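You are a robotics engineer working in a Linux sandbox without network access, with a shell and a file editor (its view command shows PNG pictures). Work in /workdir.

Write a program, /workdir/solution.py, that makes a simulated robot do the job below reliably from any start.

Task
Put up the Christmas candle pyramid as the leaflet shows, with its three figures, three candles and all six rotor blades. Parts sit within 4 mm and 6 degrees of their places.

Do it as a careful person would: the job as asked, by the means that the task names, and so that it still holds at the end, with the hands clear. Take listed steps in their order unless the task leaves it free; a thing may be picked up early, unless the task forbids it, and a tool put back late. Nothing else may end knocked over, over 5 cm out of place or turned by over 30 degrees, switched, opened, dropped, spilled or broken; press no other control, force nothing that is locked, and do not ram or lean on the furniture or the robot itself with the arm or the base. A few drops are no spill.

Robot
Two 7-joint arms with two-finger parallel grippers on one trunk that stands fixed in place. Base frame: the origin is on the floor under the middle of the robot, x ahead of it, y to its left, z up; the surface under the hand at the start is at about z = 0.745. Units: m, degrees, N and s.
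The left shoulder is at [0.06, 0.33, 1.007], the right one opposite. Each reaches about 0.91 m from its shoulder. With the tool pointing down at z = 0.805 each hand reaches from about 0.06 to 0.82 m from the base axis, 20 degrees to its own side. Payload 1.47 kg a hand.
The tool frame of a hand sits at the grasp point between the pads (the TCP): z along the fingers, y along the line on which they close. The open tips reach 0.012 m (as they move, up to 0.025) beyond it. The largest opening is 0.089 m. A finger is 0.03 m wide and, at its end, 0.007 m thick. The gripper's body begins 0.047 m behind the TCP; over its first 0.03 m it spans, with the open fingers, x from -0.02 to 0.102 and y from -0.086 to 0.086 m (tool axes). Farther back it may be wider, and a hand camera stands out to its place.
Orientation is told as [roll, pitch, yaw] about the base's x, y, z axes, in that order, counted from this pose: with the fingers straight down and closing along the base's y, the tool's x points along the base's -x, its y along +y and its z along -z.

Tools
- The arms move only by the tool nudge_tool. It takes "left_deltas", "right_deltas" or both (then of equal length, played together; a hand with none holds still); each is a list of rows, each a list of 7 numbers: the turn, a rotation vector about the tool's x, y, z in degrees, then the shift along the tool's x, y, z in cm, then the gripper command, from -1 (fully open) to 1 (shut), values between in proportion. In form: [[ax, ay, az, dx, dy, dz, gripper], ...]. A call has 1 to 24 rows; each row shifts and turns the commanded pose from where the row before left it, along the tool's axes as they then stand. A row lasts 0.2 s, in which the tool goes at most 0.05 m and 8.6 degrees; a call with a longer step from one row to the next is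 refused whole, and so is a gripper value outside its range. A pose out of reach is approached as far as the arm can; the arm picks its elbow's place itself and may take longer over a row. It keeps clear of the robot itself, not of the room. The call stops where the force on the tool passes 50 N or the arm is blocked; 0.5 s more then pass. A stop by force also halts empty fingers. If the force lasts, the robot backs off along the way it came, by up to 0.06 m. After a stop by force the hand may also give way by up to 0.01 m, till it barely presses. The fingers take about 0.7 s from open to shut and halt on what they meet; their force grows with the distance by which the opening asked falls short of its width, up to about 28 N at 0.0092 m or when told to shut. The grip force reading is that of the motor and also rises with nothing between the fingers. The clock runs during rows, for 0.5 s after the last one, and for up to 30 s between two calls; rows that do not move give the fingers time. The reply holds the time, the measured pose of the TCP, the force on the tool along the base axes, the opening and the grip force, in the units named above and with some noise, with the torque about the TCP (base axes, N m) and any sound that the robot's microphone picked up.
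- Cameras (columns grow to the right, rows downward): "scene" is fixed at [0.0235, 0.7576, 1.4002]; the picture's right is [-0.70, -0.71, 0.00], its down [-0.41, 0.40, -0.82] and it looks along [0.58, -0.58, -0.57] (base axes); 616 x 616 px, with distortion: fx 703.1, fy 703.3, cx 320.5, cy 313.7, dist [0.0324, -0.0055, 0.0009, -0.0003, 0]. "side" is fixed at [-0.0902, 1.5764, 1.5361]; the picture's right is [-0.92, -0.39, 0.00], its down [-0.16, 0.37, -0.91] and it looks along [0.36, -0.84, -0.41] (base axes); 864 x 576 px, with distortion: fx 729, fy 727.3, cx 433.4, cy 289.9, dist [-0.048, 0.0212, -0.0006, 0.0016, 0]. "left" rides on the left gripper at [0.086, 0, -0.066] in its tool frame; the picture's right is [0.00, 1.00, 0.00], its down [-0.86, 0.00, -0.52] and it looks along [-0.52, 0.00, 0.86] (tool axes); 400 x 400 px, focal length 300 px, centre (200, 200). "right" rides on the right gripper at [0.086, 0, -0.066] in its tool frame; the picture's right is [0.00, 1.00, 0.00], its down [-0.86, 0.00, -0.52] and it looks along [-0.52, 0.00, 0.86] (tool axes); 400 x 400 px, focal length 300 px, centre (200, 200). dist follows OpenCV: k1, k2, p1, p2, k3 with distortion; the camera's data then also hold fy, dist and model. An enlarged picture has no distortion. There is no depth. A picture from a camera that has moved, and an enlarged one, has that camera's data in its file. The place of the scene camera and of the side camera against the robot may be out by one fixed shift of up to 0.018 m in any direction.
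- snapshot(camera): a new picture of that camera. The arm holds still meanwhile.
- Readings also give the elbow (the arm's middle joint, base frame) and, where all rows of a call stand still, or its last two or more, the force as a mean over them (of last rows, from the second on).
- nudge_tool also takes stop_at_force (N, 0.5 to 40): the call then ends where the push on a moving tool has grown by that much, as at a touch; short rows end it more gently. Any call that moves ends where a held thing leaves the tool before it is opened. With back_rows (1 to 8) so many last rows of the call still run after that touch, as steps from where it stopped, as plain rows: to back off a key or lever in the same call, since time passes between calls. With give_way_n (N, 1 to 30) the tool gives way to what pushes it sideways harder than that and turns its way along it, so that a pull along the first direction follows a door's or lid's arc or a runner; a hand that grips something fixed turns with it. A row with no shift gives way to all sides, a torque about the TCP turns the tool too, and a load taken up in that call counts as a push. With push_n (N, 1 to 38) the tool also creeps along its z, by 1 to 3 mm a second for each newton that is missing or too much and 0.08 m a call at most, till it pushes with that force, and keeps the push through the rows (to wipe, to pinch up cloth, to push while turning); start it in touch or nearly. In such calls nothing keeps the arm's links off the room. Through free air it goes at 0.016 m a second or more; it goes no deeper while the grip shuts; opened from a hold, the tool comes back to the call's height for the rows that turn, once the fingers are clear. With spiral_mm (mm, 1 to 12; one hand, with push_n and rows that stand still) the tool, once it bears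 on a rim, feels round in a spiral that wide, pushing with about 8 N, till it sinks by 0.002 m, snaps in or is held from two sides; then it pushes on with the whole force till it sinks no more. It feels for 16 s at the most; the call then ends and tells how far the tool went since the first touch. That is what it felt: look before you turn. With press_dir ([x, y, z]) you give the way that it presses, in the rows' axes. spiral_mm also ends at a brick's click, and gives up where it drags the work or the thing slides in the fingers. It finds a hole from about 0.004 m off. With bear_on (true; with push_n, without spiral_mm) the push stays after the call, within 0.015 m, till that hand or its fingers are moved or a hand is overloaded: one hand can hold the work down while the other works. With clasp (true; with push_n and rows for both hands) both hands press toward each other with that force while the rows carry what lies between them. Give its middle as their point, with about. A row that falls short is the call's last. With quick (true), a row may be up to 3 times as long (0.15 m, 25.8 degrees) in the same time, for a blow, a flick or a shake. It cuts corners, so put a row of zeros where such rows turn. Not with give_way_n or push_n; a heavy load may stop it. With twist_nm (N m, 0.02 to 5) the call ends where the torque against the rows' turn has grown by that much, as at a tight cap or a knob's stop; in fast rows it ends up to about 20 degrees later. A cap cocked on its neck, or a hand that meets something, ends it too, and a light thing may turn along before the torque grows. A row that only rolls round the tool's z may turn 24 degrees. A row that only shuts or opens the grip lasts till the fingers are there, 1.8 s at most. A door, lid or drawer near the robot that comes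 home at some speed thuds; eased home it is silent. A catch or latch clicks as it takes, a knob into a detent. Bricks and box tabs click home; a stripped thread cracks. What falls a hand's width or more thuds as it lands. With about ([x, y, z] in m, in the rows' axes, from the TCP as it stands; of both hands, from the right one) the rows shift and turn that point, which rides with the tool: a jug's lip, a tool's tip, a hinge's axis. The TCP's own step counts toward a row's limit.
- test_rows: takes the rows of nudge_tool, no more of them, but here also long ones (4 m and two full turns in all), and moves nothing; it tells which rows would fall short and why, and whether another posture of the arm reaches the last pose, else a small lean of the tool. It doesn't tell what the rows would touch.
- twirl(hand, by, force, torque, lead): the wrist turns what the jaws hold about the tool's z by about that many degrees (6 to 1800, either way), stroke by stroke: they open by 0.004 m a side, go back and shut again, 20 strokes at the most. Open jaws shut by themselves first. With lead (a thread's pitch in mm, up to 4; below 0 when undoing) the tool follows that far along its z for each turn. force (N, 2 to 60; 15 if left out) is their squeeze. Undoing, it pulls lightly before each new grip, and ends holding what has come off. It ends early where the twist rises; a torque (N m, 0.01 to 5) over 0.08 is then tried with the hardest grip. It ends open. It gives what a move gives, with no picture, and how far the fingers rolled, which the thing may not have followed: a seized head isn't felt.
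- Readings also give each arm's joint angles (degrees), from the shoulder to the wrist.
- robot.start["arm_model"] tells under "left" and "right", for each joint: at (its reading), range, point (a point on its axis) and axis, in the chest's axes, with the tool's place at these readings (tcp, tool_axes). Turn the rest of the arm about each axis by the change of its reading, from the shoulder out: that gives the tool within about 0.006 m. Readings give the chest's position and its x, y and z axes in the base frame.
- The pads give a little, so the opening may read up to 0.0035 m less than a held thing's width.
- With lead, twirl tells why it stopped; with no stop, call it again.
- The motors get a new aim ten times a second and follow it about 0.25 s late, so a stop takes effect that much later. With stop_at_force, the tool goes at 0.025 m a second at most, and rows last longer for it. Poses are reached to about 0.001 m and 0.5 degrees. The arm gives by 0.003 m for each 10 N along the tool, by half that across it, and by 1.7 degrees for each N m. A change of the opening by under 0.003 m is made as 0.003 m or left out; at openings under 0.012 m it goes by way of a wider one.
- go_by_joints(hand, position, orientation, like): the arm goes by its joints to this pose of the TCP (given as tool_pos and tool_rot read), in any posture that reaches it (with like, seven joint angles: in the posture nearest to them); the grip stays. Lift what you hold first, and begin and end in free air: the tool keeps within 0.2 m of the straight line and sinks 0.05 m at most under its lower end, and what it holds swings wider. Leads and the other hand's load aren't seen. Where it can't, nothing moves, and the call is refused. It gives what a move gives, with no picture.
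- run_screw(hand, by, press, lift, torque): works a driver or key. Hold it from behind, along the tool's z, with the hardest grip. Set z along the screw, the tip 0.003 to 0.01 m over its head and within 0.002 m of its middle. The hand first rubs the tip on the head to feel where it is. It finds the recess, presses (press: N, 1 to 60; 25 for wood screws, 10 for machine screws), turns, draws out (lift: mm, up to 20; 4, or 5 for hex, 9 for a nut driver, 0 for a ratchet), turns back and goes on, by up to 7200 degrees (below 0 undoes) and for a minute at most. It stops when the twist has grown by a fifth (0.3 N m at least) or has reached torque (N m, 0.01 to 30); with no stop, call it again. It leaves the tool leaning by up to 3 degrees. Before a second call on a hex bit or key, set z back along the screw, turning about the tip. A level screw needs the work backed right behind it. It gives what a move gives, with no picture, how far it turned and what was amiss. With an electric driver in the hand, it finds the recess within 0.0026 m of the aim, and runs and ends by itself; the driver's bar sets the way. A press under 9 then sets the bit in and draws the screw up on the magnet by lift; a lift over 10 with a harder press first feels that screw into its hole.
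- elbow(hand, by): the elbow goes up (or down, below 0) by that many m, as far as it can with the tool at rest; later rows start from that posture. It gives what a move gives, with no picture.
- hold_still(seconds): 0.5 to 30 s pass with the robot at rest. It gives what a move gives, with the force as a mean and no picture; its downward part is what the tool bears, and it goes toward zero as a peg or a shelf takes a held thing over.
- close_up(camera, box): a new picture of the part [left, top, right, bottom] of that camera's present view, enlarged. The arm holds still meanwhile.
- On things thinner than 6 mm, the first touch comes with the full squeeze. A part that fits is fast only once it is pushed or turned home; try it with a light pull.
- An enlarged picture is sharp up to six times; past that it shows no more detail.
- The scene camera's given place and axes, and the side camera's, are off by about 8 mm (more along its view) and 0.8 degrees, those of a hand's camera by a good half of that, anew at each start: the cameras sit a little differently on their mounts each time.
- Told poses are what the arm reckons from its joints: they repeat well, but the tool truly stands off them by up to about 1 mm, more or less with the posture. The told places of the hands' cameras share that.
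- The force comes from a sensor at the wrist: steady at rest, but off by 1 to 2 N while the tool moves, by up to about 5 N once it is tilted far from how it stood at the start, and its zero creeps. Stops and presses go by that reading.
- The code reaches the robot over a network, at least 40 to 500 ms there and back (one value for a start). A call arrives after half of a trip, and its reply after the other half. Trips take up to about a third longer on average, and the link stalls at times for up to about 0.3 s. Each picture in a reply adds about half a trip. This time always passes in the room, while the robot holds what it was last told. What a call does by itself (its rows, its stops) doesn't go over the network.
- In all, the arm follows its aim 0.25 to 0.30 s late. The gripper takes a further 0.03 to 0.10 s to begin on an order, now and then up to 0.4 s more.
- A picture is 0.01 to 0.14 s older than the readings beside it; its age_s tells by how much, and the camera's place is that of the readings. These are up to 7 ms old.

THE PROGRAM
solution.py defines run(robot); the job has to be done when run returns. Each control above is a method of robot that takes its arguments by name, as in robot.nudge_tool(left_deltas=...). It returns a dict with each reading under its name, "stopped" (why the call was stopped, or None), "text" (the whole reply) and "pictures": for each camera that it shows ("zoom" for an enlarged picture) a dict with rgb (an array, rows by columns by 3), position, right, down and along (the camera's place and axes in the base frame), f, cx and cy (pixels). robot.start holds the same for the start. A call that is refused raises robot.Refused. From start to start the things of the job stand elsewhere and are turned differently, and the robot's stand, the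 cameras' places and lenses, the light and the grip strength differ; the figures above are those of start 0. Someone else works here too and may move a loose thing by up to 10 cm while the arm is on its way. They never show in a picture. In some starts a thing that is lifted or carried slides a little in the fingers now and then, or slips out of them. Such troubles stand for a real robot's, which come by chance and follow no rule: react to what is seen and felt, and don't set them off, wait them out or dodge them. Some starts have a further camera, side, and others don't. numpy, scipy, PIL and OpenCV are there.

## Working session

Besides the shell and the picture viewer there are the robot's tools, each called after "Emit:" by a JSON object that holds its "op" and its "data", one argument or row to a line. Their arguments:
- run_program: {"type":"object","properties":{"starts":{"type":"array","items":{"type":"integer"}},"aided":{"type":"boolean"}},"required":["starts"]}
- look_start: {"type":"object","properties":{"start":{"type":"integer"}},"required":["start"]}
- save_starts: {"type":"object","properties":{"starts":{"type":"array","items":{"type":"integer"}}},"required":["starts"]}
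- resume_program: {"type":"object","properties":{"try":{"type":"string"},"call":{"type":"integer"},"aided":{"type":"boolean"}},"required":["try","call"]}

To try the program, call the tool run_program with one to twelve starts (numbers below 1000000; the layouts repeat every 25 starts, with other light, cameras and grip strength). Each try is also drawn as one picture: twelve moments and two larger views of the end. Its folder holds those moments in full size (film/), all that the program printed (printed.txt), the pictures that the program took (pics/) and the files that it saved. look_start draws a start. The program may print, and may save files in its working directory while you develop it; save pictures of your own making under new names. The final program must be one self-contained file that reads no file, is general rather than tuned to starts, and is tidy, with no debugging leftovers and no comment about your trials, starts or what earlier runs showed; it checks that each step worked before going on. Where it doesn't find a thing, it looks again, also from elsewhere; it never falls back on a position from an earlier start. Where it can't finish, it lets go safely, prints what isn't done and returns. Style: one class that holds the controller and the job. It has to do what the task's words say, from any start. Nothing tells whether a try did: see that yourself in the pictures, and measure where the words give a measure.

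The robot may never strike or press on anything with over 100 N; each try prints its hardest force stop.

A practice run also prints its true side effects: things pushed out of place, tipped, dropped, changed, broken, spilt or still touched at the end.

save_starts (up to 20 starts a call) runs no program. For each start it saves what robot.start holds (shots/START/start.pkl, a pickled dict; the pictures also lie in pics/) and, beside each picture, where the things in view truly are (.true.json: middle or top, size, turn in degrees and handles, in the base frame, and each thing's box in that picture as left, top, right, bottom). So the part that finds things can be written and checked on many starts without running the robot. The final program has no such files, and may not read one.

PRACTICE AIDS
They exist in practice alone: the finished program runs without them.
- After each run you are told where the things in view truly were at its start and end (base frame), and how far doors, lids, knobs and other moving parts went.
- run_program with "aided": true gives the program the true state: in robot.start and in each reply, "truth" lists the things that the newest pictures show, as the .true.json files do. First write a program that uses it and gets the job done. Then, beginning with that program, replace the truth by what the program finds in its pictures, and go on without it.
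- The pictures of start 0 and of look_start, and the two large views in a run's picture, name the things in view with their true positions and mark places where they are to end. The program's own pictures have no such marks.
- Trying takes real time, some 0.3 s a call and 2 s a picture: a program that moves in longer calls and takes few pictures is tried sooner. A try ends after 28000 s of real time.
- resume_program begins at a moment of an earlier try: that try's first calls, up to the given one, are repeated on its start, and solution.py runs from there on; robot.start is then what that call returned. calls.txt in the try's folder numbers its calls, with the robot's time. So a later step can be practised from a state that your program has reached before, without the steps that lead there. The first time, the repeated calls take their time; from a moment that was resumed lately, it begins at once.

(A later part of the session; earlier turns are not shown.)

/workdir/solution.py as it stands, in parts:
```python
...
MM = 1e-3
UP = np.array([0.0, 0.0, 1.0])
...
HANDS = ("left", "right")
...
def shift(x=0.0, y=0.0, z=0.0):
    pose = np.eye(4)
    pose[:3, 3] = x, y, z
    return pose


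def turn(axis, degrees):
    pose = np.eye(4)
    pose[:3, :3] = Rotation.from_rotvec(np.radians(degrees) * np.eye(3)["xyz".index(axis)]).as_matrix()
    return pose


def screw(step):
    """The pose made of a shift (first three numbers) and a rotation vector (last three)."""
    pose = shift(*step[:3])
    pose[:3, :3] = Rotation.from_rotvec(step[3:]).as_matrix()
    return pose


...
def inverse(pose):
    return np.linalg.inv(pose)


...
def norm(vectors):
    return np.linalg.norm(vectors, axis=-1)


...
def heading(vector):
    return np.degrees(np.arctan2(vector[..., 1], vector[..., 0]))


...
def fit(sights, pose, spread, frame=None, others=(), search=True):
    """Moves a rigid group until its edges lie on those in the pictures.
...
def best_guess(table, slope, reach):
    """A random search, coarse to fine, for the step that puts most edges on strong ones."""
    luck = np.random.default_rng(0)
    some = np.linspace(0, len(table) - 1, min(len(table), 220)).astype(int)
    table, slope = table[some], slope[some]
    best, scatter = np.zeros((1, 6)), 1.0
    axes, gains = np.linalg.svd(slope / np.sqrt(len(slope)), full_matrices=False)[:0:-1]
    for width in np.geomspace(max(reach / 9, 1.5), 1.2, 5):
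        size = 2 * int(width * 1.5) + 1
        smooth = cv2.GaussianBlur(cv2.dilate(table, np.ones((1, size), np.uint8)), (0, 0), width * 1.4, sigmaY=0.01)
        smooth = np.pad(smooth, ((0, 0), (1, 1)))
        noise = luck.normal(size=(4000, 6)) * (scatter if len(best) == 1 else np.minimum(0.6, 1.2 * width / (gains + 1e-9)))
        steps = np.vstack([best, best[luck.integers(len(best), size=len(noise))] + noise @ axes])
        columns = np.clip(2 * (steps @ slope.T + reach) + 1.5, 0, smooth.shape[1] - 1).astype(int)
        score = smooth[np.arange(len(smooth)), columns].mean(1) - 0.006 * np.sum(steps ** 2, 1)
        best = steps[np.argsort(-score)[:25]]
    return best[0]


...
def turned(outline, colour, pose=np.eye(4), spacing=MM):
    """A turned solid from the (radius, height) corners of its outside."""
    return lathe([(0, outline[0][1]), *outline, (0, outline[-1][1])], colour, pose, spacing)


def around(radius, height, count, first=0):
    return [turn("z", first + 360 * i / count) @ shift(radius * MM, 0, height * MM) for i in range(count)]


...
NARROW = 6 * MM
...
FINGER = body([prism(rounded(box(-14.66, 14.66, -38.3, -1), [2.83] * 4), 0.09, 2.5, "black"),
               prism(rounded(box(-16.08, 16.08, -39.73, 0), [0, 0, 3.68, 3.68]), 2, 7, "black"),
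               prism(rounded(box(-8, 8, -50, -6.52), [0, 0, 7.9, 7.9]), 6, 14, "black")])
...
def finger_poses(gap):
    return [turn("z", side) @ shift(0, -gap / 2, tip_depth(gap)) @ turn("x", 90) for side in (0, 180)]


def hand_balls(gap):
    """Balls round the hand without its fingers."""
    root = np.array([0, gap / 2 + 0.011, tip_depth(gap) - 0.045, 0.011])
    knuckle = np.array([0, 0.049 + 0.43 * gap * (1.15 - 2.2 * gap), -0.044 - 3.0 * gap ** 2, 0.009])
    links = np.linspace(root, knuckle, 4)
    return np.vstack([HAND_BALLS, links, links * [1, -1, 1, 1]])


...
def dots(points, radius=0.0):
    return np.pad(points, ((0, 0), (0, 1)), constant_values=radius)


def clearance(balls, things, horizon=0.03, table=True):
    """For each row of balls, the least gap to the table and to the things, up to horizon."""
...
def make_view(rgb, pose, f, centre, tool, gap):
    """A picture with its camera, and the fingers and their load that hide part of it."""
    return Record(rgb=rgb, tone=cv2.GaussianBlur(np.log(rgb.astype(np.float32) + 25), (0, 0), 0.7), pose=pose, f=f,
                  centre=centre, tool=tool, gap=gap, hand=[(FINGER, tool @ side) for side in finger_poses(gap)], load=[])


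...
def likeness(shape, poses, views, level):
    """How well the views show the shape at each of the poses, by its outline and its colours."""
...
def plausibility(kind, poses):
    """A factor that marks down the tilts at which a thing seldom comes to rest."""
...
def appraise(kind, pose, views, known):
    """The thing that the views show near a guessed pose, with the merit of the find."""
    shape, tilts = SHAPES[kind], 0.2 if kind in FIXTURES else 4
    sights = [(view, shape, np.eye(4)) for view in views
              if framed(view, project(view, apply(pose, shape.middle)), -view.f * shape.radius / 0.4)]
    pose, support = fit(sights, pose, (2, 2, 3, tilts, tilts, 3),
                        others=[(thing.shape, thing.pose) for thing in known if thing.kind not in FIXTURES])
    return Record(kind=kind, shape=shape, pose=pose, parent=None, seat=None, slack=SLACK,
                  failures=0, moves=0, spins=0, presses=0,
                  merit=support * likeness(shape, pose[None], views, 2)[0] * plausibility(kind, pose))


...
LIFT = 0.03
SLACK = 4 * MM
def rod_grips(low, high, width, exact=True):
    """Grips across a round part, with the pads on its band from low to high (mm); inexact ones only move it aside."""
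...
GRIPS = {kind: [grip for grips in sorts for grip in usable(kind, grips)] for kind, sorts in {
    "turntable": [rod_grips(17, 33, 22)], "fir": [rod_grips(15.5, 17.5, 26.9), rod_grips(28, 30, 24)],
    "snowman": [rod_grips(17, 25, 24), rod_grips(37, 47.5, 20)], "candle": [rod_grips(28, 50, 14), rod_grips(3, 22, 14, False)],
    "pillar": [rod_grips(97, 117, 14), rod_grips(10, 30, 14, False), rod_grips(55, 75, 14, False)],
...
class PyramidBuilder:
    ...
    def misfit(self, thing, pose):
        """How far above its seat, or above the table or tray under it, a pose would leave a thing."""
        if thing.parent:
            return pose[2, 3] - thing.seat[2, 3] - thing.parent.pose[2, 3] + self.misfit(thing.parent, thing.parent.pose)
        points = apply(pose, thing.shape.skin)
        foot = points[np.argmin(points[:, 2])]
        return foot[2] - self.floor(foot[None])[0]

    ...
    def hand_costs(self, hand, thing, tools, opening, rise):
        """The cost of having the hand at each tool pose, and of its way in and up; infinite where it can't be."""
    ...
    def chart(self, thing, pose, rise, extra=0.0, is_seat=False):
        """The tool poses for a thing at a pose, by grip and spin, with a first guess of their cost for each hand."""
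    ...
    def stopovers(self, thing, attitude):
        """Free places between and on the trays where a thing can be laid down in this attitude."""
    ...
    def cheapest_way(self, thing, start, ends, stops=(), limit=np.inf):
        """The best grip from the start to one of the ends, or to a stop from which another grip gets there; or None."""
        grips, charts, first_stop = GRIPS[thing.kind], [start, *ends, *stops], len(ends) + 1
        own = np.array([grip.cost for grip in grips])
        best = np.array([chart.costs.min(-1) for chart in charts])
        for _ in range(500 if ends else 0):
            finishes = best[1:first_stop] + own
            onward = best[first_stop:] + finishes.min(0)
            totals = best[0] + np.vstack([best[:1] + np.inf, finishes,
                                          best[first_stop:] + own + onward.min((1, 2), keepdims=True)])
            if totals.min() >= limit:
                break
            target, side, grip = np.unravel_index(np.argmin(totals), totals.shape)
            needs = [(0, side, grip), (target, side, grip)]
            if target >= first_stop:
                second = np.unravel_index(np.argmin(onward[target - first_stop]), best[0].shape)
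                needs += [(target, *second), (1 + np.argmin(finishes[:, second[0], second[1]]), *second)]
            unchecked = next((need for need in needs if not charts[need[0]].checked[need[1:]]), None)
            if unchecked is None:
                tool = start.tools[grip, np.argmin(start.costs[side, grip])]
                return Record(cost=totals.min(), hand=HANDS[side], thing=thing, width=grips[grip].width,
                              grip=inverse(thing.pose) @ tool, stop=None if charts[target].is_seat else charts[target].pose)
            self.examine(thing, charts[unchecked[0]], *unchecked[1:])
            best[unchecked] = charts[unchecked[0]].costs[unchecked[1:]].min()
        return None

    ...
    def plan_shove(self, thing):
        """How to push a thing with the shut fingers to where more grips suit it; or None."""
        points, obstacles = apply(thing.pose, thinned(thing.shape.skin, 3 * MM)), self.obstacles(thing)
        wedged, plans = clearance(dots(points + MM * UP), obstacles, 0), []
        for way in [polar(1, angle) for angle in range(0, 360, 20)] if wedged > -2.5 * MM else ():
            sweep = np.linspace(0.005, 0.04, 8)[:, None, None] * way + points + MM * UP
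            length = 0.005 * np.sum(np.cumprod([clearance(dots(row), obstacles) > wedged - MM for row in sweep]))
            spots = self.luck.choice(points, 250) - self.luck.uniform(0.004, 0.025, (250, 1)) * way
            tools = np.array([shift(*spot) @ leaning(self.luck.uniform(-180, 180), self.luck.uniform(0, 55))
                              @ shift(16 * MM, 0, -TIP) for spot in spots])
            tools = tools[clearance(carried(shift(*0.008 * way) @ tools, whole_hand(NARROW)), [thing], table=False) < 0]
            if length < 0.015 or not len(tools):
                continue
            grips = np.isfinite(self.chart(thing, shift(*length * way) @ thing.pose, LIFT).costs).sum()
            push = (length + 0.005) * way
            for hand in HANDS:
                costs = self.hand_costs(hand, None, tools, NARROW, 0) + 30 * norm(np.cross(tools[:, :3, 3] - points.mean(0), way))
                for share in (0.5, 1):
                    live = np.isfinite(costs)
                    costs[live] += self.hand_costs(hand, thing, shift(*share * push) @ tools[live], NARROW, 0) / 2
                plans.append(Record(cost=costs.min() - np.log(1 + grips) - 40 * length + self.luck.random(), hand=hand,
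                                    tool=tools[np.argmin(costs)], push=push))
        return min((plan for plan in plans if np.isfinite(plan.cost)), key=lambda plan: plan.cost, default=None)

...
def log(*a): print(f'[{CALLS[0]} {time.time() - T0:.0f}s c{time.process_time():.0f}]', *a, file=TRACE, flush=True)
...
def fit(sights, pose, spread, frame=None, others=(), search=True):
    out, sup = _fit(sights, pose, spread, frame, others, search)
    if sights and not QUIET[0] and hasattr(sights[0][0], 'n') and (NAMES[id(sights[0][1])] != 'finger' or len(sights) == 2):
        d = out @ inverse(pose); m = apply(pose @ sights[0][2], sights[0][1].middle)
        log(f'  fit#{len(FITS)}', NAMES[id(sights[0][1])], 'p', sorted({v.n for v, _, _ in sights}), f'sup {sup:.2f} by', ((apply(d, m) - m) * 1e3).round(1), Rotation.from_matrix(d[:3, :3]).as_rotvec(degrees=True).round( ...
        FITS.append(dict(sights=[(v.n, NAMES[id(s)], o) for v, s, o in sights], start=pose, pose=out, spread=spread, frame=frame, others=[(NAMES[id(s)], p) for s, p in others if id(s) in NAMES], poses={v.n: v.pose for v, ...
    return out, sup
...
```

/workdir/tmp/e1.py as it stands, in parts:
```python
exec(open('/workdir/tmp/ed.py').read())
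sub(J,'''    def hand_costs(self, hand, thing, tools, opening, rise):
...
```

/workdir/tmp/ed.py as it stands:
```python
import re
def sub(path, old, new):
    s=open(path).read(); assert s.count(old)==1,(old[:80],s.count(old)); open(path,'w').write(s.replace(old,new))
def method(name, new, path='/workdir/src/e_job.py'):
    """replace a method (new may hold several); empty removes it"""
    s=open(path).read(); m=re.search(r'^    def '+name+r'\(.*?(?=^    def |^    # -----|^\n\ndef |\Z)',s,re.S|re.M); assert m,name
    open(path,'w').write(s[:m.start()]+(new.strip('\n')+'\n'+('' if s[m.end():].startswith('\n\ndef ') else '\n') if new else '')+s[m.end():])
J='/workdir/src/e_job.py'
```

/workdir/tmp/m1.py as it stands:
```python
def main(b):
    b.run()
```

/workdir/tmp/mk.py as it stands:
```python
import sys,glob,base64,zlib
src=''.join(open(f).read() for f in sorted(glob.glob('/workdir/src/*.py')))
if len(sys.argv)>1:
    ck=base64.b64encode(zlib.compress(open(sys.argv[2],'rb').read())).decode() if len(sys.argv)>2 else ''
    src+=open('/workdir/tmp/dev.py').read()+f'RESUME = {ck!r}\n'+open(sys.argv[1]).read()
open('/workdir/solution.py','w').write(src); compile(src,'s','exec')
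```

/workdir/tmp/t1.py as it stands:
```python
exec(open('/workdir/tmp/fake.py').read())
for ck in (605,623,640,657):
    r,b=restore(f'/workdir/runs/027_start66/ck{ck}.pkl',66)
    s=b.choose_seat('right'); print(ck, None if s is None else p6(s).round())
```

```bash
cd /workdir; awk 'length>120{print FILENAME":"FNR": "$0}' src/*.py
```

```text
src/a_geo.py:316:         noise = luck.normal(size=(4000, 6)) * (scatter if len(best) == 1 else np.minimum(0.6, 1.2 * width / (gains + 1e-9)))
src/b_parts.py:28:         [turned([(4.2, 4), (4.2, 15.1), (5.1, 16), (5.11, 17)], "", place, 0.6 * MM) for place in around(66, 0, 3, 60)]),
src/b_parts.py:39:     "candle": body([turned([(6.2, 0), (7, 0.8), (7, 51.8), (4, 54.8)], "red"), turned([(0.7, 54), (0.7, 60.5)], "white")]),
src/b_parts.py:40:     "pillar": body([turned([(3.1, 0), (4, 0.9), (4, 10), (7, 10.01), (7, 23), (5, 25.8), (7, 29.5), (5.4, 33.5), (6.6, 51),
src/b_parts.py:45:     "yoke": body([turned([(15, 0), (15, 8)], "dark"), *[turned([(11, 0), (11, 8)], "dark", end) for end in around(66, 0, 3)],
src/b_parts.py:56:     "blade tray": tray([(-117.6, -89.7, -120, 120, 15.5), (-49.6, 114.4, 96.2, 121.8, 20), (-49.6, 114.4, -26.3, -1.3, 20)]),
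src/c_arm.py:42:     rest = Record(distance=lambda p: np.min(norm(p[:, None] - balls[:, :3]) - balls[:, 3], 1), middle=-0.15 * UP, radius=0.16)
src/c_arm.py:48:     return np.vstack([dots(apply(pose, FINGER_POINTS)) for pose in finger_poses(gap)] + [hand_balls(gap) + [0, 0, 0, 2 * MM]])
src/c_arm.py:82:         frame[:, :3, :3] = frame[:, :3, :3] @ (np.eye(3) + np.sin(angles) * cross + (1 - np.cos(angles)) * cross @ cross)
src/d_find.py:16: KIT = dict.fromkeys(FIXTURES, 1) | {"turntable": 1, "hub": 1, "yoke": 1, "blade": 6, "candle": 3, "fir": 2, "snowman": 1,
src/d_find.py:21: SURE = dict.fromkeys(KIT, 0.14) | {"yoke": 0.12, "candle": 0.09, "fir": 0.1, "snowman": 0.09, "pillar": 0.06, "shaft": 0.125}
src/d_find.py:37:                   centre=centre, tool=tool, gap=gap, hand=[(FINGER, tool @ side) for side in finger_poses(gap)], load=[])
src/d_find.py:150:             points = apply(np.float32(inverse(view.pose) @ poses[batch]), points[lines, :, :count].reshape(-1, 4 * count, 3))
src/d_find.py:183:     poses[:, :3, :3] = Rotation.from_euler("xyz", np.c_[roll, pitch, luck.uniform(0, 360, count)], degrees=True).as_matrix()
src/d_find.py:296:         for kind, place in product([kind for kind in kinds if kind in wanted], places if tray_seen.kind == holder else ()):
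src/d_grip.py:21: LYING = {**dict.fromkeys(FIGURES, turn("y", 94)), **dict.fromkeys(RODS, turn("y", 90)), "blade": turn("y", 10) @ turn("x", -32)}
src/d_grip.py:38:     for pitch, depth, aside in product(pitches, (3.5, 5.5, 9, 14), (-12.5, -6.5, 0, 6.5, 12.5) if exact else (-9, 0, 9)):
src/d_grip.py:75:     "snowman": [rod_grips(17, 25, 24), rod_grips(37, 47.5, 20)], "candle": [rod_grips(28, 50, 14), rod_grips(3, 22, 14, False)],
src/d_grip.py:77:     "shaft": [rod_grips(89, 111, 10), rod_grips(4, 26, 10, False), rod_grips(45, 67, 10, False)], "hub": [rod_grips(29.5, 37.5, 15.8)],
src/e_job.py:329:         turns = [(hand, np.inf) for hand in HANDS if self.held[hand]] or [(first, 0.1), (second, np.inf), (first, np.inf)]
src/e_job.py:478:             return pose[2, 3] - thing.seat[2, 3] - thing.parent.pose[2, 3] + self.misfit(thing.parent, thing.parent.pose)
src/e_job.py:485:         sights = [(view, member.shape, inverse(thing.pose) @ member.pose) for member in (thing, *members) for view in views]
src/e_job.py:492:             level = fit(sights, shift(0, 0, np.sign(off) * 0.5 * MM - off) @ pose, (2, 2, 0.02, *spread[3:]), others=others)
src/e_job.py:503:         return shift(*foot) @ turn("z", heading(hub.pose[:3, 0])) @ screw(np.r_[3 * MM * weight, 0.1 * np.cross(UP, weight)])
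src/e_job.py:561:         pose, support = max((fit(sights, guess, (reach, 0.5, reach, 1.5, 7, 1.5), pivot) for guess in guesses), key=worth)
src/e_job.py:599:         whims = 0.5 * min(thing.failures, 3) * (self.luck.random((2, 1, len(tools[0]))) + self.luck.random((len(grips), 1)))
src/e_job.py:619:         spots = spots[clearance(np.array([dots(spot + disc + 3 * MM * UP) for spot in spots]), others, table=False) > 2 * MM]
src/e_job.py:645:         return [self.chart(thing, pose, LIFT, 1.5) for attitude in attitudes for pose in self.stopovers(thing, attitude)]
src/e_job.py:668:                               grip=inverse(thing.pose) @ tool, stop=None if charts[target].is_seat else charts[target].pose)
src/e_job.py:740:                 costs = self.hand_costs(hand, None, tools, NARROW, 0) + 30 * norm(np.cross(tools[:, :3, 3] - points.mean(0), way))
src/e_job.py:764:         return clearance(dots(np.vstack([points + rise * MM * UP for rise in (5, 12, 20)])), loose, table=False) < -0.5 * MM
```

```bash
cd /workdir; python3 tmp/mk.py; cp solution.py tmp/before.py; cat > tmp/e2.py <<'E'
exec(open('/workdir/tmp/ed.py').read())
A,Bp,C,D,G=[f'/workdir/src/{n}.py' for n in ('a_geo','b_parts','c_arm','d_find','d_grip')]
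sub(A,'''        noise = luck.normal(size=(4000, 6)) * (scatter if len(best) == 1 else np.minimum(0.6, 1.2 * width / (gains + 1e-9)))
''','''        scatter = 1.0 if len(best) == 1 else np.minimum(0.6, 1.2 * width / (gains + 1e-9))
        noise = luck.normal(size=(4000, 6)) * scatter
''')
sub(A,'best, scatter = np.zeros((1, 6)), 1.0','best = np.zeros((1, 6))')
sub(Bp,'''(5.11, 17)], "", place, 0.6 * MM) for place in around(66, 0, 3, 60)]),''','''(5.11, 17)], "", place, 0.6 * MM)
         for place in around(66, 0, 3, 60)]),''')
sub(Bp,'''(4, 54.8)], "red"), turned(''','''(4, 54.8)], "red"),
                    turned(''')
sub(Bp,'''(5.4, 33.5), (6.6, 51),
                            (7, 72), (5.4, 94), (7, 98), (5, 101.7), (7, 104.5), (7, 117), (4, 117.01), (4, 126.1),
                            (3.1, 127)]''','''(5.4, 33.5),
                            (6.6, 51), (7, 72), (5.4, 94), (7, 98), (5, 101.7), (7, 104.5), (7, 117), (4, 117.01),
                            (4, 126.1), (3.1, 127)]''')
sub(Bp,'''(15, 8)], "dark"), *[turned(''','''(15, 8)], "dark"),
                  *[turned(''')
sub(Bp,'''121.8, 20), (-49.6''','''121.8, 20),
                        (-49.6''')
sub(C,'''- balls[:, 3], 1), middle=-0.15''','''- balls[:, 3], 1),
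                  middle=-0.15''')
sub(C,'''for pose in finger_poses(gap)] + [hand_balls(gap) + [0, 0, 0, 2 * MM]])''','''for pose in finger_poses(gap)]
                     + [hand_balls(gap) + [0, 0, 0, 2 * MM]])''')
sub(C,'''        frame[:, :3, :3] = frame[:, :3, :3] @ (np.eye(3) + np.sin(angles) * cross + (1 - np.cos(angles)) * cross @ cross)
''','''        rotation = np.eye(3) + np.sin(angles) * cross + (1 - np.cos(angles)) * cross @ cross
        frame[:, :3, :3] = frame[:, :3, :3] @ rotation
''')
sub(D,'''"fir": 2, "snowman": 1,
                                    "pillar"''','''"fir": 2,
                                    "snowman": 1, "pillar"''')
sub(D,'''"pillar": 0.06, "shaft": 0.125}''','''"pillar": 0.06,
                                   "shaft": 0.125}''')
sub(D,'''    return Record(rgb=rgb, tone=cv2.GaussianBlur(np.log(rgb.astype(np.float32) + 25), (0, 0), 0.7), pose=pose, f=f,
                  centre=centre, tool=tool, gap=gap, hand=[(FINGER, tool @ side) for side in finger_poses(gap)], load=[])
''','''    tone = cv2.GaussianBlur(np.log(rgb.astype(np.float32) + 25), (0, 0), 0.7)
    return Record(rgb=rgb, tone=tone, pose=pose, f=f, centre=centre, tool=tool, gap=gap, load=[],
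                  hand=[(FINGER, tool @ side) for side in finger_poses(gap)])
''')
sub(D,'''poses[batch]), points[lines, :, :count]''','''poses[batch]),
                           points[lines, :, :count]''')
sub(D,'''    poses[:, :3, :3] = Rotation.from_euler("xyz", np.c_[roll, pitch, luck.uniform(0, 360, count)], degrees=True).as_matrix()
''','''    angles = np.c_[roll, pitch, luck.uniform(0, 360, count)]
    poses[:, :3, :3] = Rotation.from_euler("xyz", angles, degrees=True).as_matrix()
''')
sub(D,'''        for kind, place in product([kind for kind in kinds if kind in wanted], places if tray_seen.kind == holder else ()):
''','''        if tray_seen.kind != holder:
            continue
        for kind, place in product([kind for kind in kinds if kind in wanted], places):
''')
sub(D,'''    return Record(kind=kind, shape=shape, pose=pose, parent=None, seat=None, slack=SLACK,
                  failures=0, moves=0, spins=0, presses=0,
                  merit=support * likeness(shape, pose[None], views, 2)[0] * plausibility(kind, pose))
''','''    merit = support * likeness(shape, pose[None], views, 2)[0] * plausibility(kind, pose)
    return Record(kind=kind, shape=shape, pose=pose, merit=merit, parent=None, seat=None, slack=SLACK,
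                  failures=0, moves=0, spins=0, presses=0)
''')
sub(G,'''turn("y", 90)), "blade": turn(''','''turn("y", 90)),
         "blade": turn(''')
sub(G,'''    for pitch, depth, aside in product(pitches, (3.5, 5.5, 9, 14), (-12.5, -6.5, 0, 6.5, 12.5) if exact else (-9, 0, 9)):
''','''    asides = (-12.5, -6.5, 0, 6.5, 12.5) if exact else (-9, 0, 9)
    for pitch, depth, aside in product(pitches, (3.5, 5.5, 9, 14), asides):
''')
sub(G,'''    "turntable": [rod_grips(17, 33, 22)], "fir": [''','''    "turntable": [rod_grips(17, 33, 22)],
    "fir": [''')
sub(G,'''47.5, 20)], "candle": [''','''47.5, 20)],
    "candle": [''')
sub(G,'''10, False)], "hub": [''','''10, False)],
    "hub": [''')
sub(J,'''        turns = [(hand, np.inf) for hand in HANDS if self.held[hand]] or [(first, 0.1), (second, np.inf), (first, np.inf)]
''','''        turns = ([(hand, np.inf) for hand in HANDS if self.held[hand]]
                 or [(first, 0.1), (second, np.inf), (first, np.inf)])
''')
sub(J,'''            return pose[2, 3] - thing.seat[2, 3] - thing.parent.pose[2, 3] + self.misfit(thing.parent, thing.parent.pose)
''','''            holder = thing.parent
            return pose[2, 3] - thing.seat[2, 3] - holder.pose[2, 3] + self.misfit(holder, holder.pose)
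''')
sub(J,'''inverse(thing.pose) @ member.pose) for member in (thing, *members) for view in views]''','''inverse(thing.pose) @ member.pose)
                  for member in (thing, *members) for view in views]''')
sub(J,'''            level = fit(sights, shift(0, 0, np.sign(off) * 0.5 * MM - off) @ pose, (2, 2, 0.02, *spread[3:]), others=others)
''','''            borne = shift(0, 0, np.sign(off) * 0.5 * MM - off) @ pose
            level = fit(sights, borne, (2, 2, 0.02, *spread[3:]), others=others)
''')
sub(J,'''        return shift(*foot) @ turn("z", heading(hub.pose[:3, 0])) @ screw(np.r_[3 * MM * weight, 0.1 * np.cross(UP, weight)])
''','''        lean = screw(np.r_[3 * MM * weight, 0.1 * np.cross(UP, weight)])
        return shift(*foot) @ turn("z", heading(hub.pose[:3, 0])) @ lean
''')
sub(J,'''        pose, support = max((fit(sights, guess, (reach, 0.5, reach, 1.5, 7, 1.5), pivot) for guess in guesses), key=worth)
''','''        spread = (reach, 0.5, reach, 1.5, 7, 1.5)
        pose, support = max((fit(sights, guess, spread, pivot) for guess in guesses), key=worth)
''')
sub(J,'''        whims = 0.5 * min(thing.failures, 3) * (self.luck.random((2, 1, len(tools[0]))) + self.luck.random((len(grips), 1)))
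''','''        whims = self.luck.random((2, 1, len(tools[0]))) + self.luck.random((len(grips), 1))
        whims *= 0.5 * min(thing.failures, 3)
''')
sub(J,'''        spots = spots[clearance(np.array([dots(spot + disc + 3 * MM * UP) for spot in spots]), others, table=False) > 2 * MM]
''','''        discs = np.array([dots(spot + disc + 3 * MM * UP) for spot in spots])
        spots = spots[clearance(discs, others, table=False) > 2 * MM]
''')
sub(J,'''        return [self.chart(thing, pose, LIFT, 1.5) for attitude in attitudes for pose in self.stopovers(thing, attitude)]
''','''        poses = [pose for attitude in attitudes for pose in self.stopovers(thing, attitude)]
        return [self.chart(thing, pose, LIFT, 1.5) for pose in poses]
''')
sub(J,'''                return Record(cost=totals.min(), hand=HANDS[side], thing=thing, width=grips[grip].width,
                              grip=inverse(thing.pose) @ tool, stop=None if charts[target].is_seat else charts[target].pose)
''','''                stop = None if charts[target].is_seat else charts[target].pose
                return Record(cost=totals.min(), hand=HANDS[side], thing=thing, width=grips[grip].width,
                              grip=inverse(thing.pose) @ tool, stop=stop)
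''')
sub(J,'''            for hand in HANDS:
                costs = self.hand_costs(hand, None, tools, NARROW, 0) + 30 * norm(np.cross(tools[:, :3, 3] - points.mean(0), way))
''','''            off_centre = norm(np.cross(tools[:, :3, 3] - points.mean(0), way))
            for hand in HANDS:
                costs = self.hand_costs(hand, None, tools, NARROW, 0) + 30 * off_centre
''')
sub(J,'''        return clearance(dots(np.vstack([points + rise * MM * UP for rise in (5, 12, 20)])), loose, table=False) < -0.5 * MM
''','''        above = np.vstack([points + rise * MM * UP for rise in (5, 12, 20)])
        return clearance(dots(above), loose, table=False) < -0.5 * MM
''')
E
python3 tmp/e2.py; awk 'length>120{print FILENAME":"FNR": "$0}' src/*.py; python3 tmp/mk.py; OMP_NUM_THREADS=1 python3 tmp/t1.py; cat tmp/o.py | head -30; cat tmp/mc2.py | head -40
```

```text
605 [ 9. 16. 14.  0.  0. 60.]
623 [ 9. 16. 14.  0.  0. 60.]
640 [ 9. 16. 14.  0.  0. 60.]
657 [ -9.  16.  14.   0.   0. 120.]
import sys,pickle,json,glob,time,os
sys.path.insert(0,'/workdir/tmp')
from mont import mont
for f in sorted(glob.glob('/workdir/src/*.py')): exec(compile(open(f).read(),f,'exec'))
def toview(d):
    if 'make_view' in globals(): return make_view(d['rgb'],d['pose'],d['f'],d['centre'],d['tool'],d['gap'])
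    return Record(rgb=d['rgb'],tone=cv2.GaussianBlur(np.log(d['rgb'].astype(np.float32)+25),(0,0),0.7),pose=d['pose'],f=d['f'],centre=d['centre'],tool=d['tool'],gap=d['gap'],hand=[(FINGER,d['tool']@p) for p in finger_poses(d['gap'])])
def draw(view,items,scale=1,others=(),im=None,col=(255,255,0)):
    if im is None: im=cv2.resize(view.rgb[...,::-1],None,fx=scale,fy=scale,interpolation=cv2.INTER_CUBIC)
    for sh,pose in items:
        p,w=visible_edges(view,sh,pose,others,1500)
        for u in (project(view,p)+.5)*scale-.5: cv2.circle(im,tuple(np.round(u*8).astype(int).tolist()),4,col,-1,cv2.LINE_AA,3)
    return im
def survey(s):
    D=pickle.load(open(f'runs/014_start{s}/log.pkl','rb')); return D,[toview(d) for d in D['log'] if d['f']<310]
STARTS=[25, 26, 27, 30, 31, 33, 36, 38, 40, 43, 46, 48]
def p6(T): return np.r_[T[:3,3]*1e3,Rotation.from_matrix(T[:3,:3]).as_euler('xyz',degrees=True)].round(2)
np.set_printoptions(suppress=True,linewidth=200)
import sys; name=sys.argv[1]; sys.argv=['','1','1','blade']
exec(open('tmp/mc.py').read().split('if __name__')[0])
for ck,lay,kind,pos,P in pickle.load(open(f'tmp/bad{name}.pkl','rb')):
    r,b=restore(ck,lay); t=min(b.all_of(kind),key=lambda t:norm(t.pose[:3,3]-pos)); t.failures=t.moves=0; t.pose=P; t0=time.time(); ok,out=chain(b,t)
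    print(ok,ck[5:],kind,p6(P).round(),out,f'{time.time()-t0:.0f}s',flush=True)
```

```bash
cd /workdir; python3 tmp/mk.py tmp/m1.py && rm -rf tmp/src_028 && cp -r src tmp/src_028
```

```text
(no output)
```

Emit:
{"op": "run_program", "data": {
  "starts": [55,56,58,59],
  "aided": true
}}

```text
start 55: the program ran to its end; ended at 1765 s after 933 calls; force stops 0; side effects: none; picture: runs/028_start55/film.png
truly, at the start (base frame, m): pyramid plinth middle [0.571, 0.04, 0.76], turned 77.0 degrees; turntable middle [0.627, 0.253, 0.768], turned -94.0 degrees; wooden snowman middle [0.541, -0.41, 0.756], turned -160.0 degrees; wooden fir middle [0.496, -0.246, 0.782], turned -90.0 degrees; wooden fir middle [0.444, -0.335, 0.757], turned -34.0 degrees; slim red candle middle [0.518, -0.161, 0.778], turned -116.0 degrees; turned pillar middle [0.731, 0.408, 0.815], turned -94.0 degrees; slim red candle middle [0.519, -0.126, 0.778], turned 55.0 degrees; turned pillar middle [0.726, 0.348, 0.815], turned -94.0 degrees; slim red candle middle [0.576, -0.363, 0.772], turned -73.0 degrees; turned pillar middle [0.722, 0.288, 0.815], turned -94.0 degrees; pyramid shaft middle [0.717, 0.228, 0.812], turned -94.0 degrees; three-armed yoke middle [0.582, 0.377, 0.755], turned -94.0 degrees; rotor hub middle [0.53, 0.252, 0.774], turned -94.0 degrees; rotor blade middle [0.698, -0.163, 0.767], turned -90.0 degrees; rotor blade middle [0.796, -0.305, 0.752], turned -52.0 degrees
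truly, at the end (base frame, m): pyramid plinth middle [0.571, 0.04, 0.76], turned 77.0 degrees; turntable middle [0.571, 0.04, 0.78], turned -16.0 degrees; wooden snowman middle [0.562, 0.009, 0.795], turned -140.0 degrees; wooden fir middle [0.549, 0.063, 0.796], turned -91.0 degrees; wooden fir middle [0.602, 0.048, 0.796], turned -105.0 degrees; slim red candle middle [0.55, 0.113, 0.79], turned -134.0 degrees; turned pillar middle [0.59, -0.023, 0.814], turned -119.0 degrees; slim red candle middle [0.647, 0.022, 0.79], turned 128.0 degrees; turned pillar middle [0.616, 0.088, 0.814], turned -88.0 degrees; slim red candle middle [0.519, -0.017, 0.79], turned -58.0 degrees; turned pillar middle [0.507, 0.055, 0.813], turned -107.0 degrees; pyramid shaft middle [0.571, 0.04, 0.838], turned -107.0 degrees; three-armed yoke middle [0.555, 0.044, 0.87], turned -103.0 degrees; rotor hub middle [0.571, 0.04, 0.912], turned -90.0 degrees; rotor blade middle [0.516, 0.072, 0.903], turned 150.0 degrees; rotor blade middle [0.571, 0.104, 0.904], turned 90.0 degrees
Setback: the fir is not where it should be.
Setback: the yoke slipped out of the fingers.
The pyramid is up.

start 56: the program ran to its end; ended at 1389 s after 842 calls; force stops 0; side effects: none; picture: runs/028_start56/film.png
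truly, at the start (base frame, m): pyramid plinth middle [0.684, 0.056, 0.76], turned -173.0 degrees; turntable middle [0.608, 0.253, 0.768], turned -90.0 degrees; wooden snowman middle [0.496, -0.163, 0.781], turned -90.0 degrees; wooden fir middle [0.496, -0.246, 0.782], turned -90.0 degrees; wooden fir middle [0.496, -0.328, 0.782], turned -90.0 degrees; slim red candle middle [0.458, -0.28, 0.772], turned -41.0 degrees; turned pillar middle [0.7, 0.415, 0.815], turned -90.0 degrees; slim red candle middle [0.611, -0.087, 0.772], turned 5.0 degrees; turned pillar middle [0.7, 0.355, 0.815], turned -90.0 degrees; slim red candle middle [0.496, -0.287, 0.778], turned -90.0 degrees; turned pillar middle [0.7, 0.295, 0.815], turned -90.0 degrees; pyramid shaft middle [0.7, 0.235, 0.812], turned -90.0 degrees; three-armed yoke middle [0.555, 0.373, 0.755], turned -90.0 degrees; rotor hub middle [0.512, 0.245, 0.774], turned -90.0 degrees; rotor blade middle [0.759, -0.105, 0.757], turned 157.0 degrees; rotor blade middle [0.859, -0.255, 0.752], turned 64.0 degrees
truly, at the end (base frame, m): pyramid plinth middle [0.684, 0.056, 0.76], turned -173.0 degrees; turntable middle [0.685, 0.056, 0.78], turned -61.0 degrees; wooden snowman middle [0.712, 0.039, 0.795], turned -62.0 degrees; wooden fir middle [0.685, 0.088, 0.796], turned -120.0 degrees; wooden fir middle [0.656, 0.041, 0.796], turned 28.0 degrees; slim red candle middle [0.675, 0.133, 0.79], turned -53.0 degrees; turned pillar middle [0.737, 0.096, 0.814], turned -114.0 degrees; slim red candle middle [0.623, 0.01, 0.79], turned 24.0 degrees; turned pillar middle [0.623, 0.082, 0.814], turned -98.0 degrees; slim red candle middle [0.755, 0.026, 0.79], turned -99.0 degrees; turned pillar middle [0.692, -0.01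, 0.814], turned -113.0 degrees; pyramid shaft middle [0.685, 0.056, 0.838], turned -106.0 degrees; three-armed yoke middle [0.686, 0.039, 0.87], turned -173.0 degrees; rotor hub middle [0.685, 0.056, 0.912], turned -32.0 degrees; rotor blade middle [0.687, 0.12, 0.903], turned 88.0 degrees; rotor blade middle [0.741, 0.086, 0.903], turned 28.0 degrees
Setback: the plinth is not where it was.
The pyramid is up.

start 58: the program ran to its end; ended at 1098 s after 701 calls; force stops 0; side effects: none; picture: runs/028_start58/film.png
truly, at the start (base frame, m): pyramid plinth middle [0.69, -0.048, 0.76], turned -158.0 degrees; turntable middle [0.603, 0.153, 0.768], turned -91.0 degrees; wooden snowman middle [0.474, -0.146, 0.756], turned 2.0 degrees; wooden fir middle [0.496, -0.346, 0.782], turned -90.0 degrees; wooden fir middle [0.498, -0.535, 0.756], turned 36.0 degrees; slim red candle middle [0.515, -0.187, 0.772], turned -59.0 degrees; turned pillar middle [0.696, 0.314, 0.815], turned -91.0 degrees; slim red candle middle [0.496, -0.305, 0.778], turned -90.0 degrees; turned pillar middle [0.695, 0.254, 0.815], turned -91.0 degrees; slim red candle middle [0.475, -0.431, 0.78], turned -13.0 degrees; turned pillar middle [0.695, 0.194, 0.815], turned -91.0 degrees; pyramid shaft middle [0.694, 0.134, 0.812], turned -91.0 degrees; three-armed yoke middle [0.55, 0.273, 0.755], turned -91.0 degrees; rotor hub middle [0.507, 0.146, 0.774], turned -91.0 degrees; rotor blade middle [0.776, -0.389, 0.752], turned -78.0 degrees; rotor blade middle [0.698, -0.385, 0.767], turned -90.0 degrees
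truly, at the end (base frame, m): pyramid plinth middle [0.694, -0.031, 0.76], turned -155.0 degrees; turntable middle [0.694, -0.031, 0.78], turned 173.0 degrees; wooden snowman middle [0.665, -0.044, 0.795], turned -92.0 degrees; wooden fir middle [0.698, 0.0, 0.796], turned 102.0 degrees; wooden fir middle [0.719, -0.05, 0.796], turned 108.0 degrees; slim red candle middle [0.661, 0.038, 0.79], turned -113.0 degrees; turned pillar middle [0.628, -0.026, 0.814], turned -110.0 degrees; slim red candle middle [0.65, -0.094, 0.79], turned -110.0 degrees; turned pillar middle [0.731, 0.024, 0.814], turned -110.0 degrees; slim red candle middle [0.771, -0.037, 0.79], turned 145.0 degrees; turned pillar middle [0.722, -0.091, 0.814], turned 176.0 degrees; pyramid shaft middle [0.694, -0.032, 0.838], turned -96.0 degrees; three-armed yoke middle [0.701, -0.046, 0.87], turned -155.0 degrees; rotor hub middle [0.694, -0.032, 0.912], turned 159.0 degrees; rotor blade middle [0.796, -0.386, 0.755], turned -76.0 degrees; rotor blade middle [0.795, -0.304, 0.779], turned -83.0 degrees
Setback: the candle is caught.
Setback: the candle is caught.
Setback: the candle is caught.
Setback: the candle is caught.
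Setback: the candle is caught.
Setback: the candle is caught.
Setback: the plinth is not where it was.
Setback: the blade is not where it was.
Setback: the blade is not where it was.
Setback: the blade is not where it was.
Not done: 6 x blade
dev stop

start 59: the program ran to its end; ended at 1409 s after 856 calls; force stops 0; side effects: none; picture: runs/028_start59/film.png
truly, at the start (base frame, m): pyramid plinth middle [0.69, 0.101, 0.76], turned -83.0 degrees; turntable middle [0.658, 0.288, 0.768], turned -88.0 degrees; wooden snowman middle [0.51, -0.056, 0.774], turned -25.0 degrees; wooden fir middle [0.593, -0.246, 0.763], turned -128.0 degrees; wooden fir middle [0.526, -0.311, 0.775], turned -53.0 degrees; slim red candle middle [0.573, -0.11, 0.778], turned -134.0 degrees; turned pillar middle [0.745, 0.453, 0.815], turned -88.0 degrees; slim red candle middle [0.506, -0.224, 0.772], turned 178.0 degrees; turned pillar middle [0.747, 0.393, 0.815], turned -88.0 degrees; slim red candle middle [0.595, -0.299, 0.772], turned 135.0 degrees; turned pillar middle [0.749, 0.333, 0.815], turned -88.0 degrees; pyramid shaft middle [0.75, 0.273, 0.812], turned -88.0 degrees; three-armed yoke middle [0.601, 0.406, 0.755], turned -88.0 degrees; rotor hub middle [0.562, 0.277, 0.774], turned -88.0 degrees; rotor blade middle [0.754, -0.093, 0.767], turned -88.0 degrees; rotor blade middle [0.775, -0.213, 0.757], turned -135.0 degrees
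truly, at the end (base frame, m): pyramid plinth middle [0.69, 0.101, 0.76], turned -83.0 degrees; turntable middle [0.69, 0.101, 0.78], turned -67.0 degrees; wooden snowman middle [0.661, 0.089, 0.795], turned 110.0 degrees; wooden fir middle [0.694, 0.133, 0.796], turned 129.0 degrees; wooden fir middle [0.716, 0.082, 0.796], turned -25.0 degrees; slim red candle middle [0.72, 0.173, 0.79], turned -139.0 degrees; turned pillar middle [0.664, 0.04, 0.814], turned -113.0 degrees; slim red candle middle [0.614, 0.092, 0.79], turned 180.0 degrees; turned pillar middle [0.65, 0.154, 0.814], turned -82.0 degrees; slim red candle middle [0.736, 0.04, 0.79], turned 131.0 degrees; turned pillar middle [0.755, 0.109, 0.814], turned -112.0 degrees; pyramid shaft middle [0.691, 0.101, 0.838], turned -120.0 degrees; three-armed yoke middle [0.706, 0.103, 0.87], turned -83.0 degrees; rotor hub middle [0.691, 0.101, 0.912], turned -94.0 degrees; rotor blade middle [0.686, 0.037, 0.903], turned -94.0 degrees; rotor blade middle [0.633, 0.073, 0.904], turned -154.0 degrees
Setback: the pillar did not go in.
Setback: the plinth is not where it was.
The pyramid is up.
```

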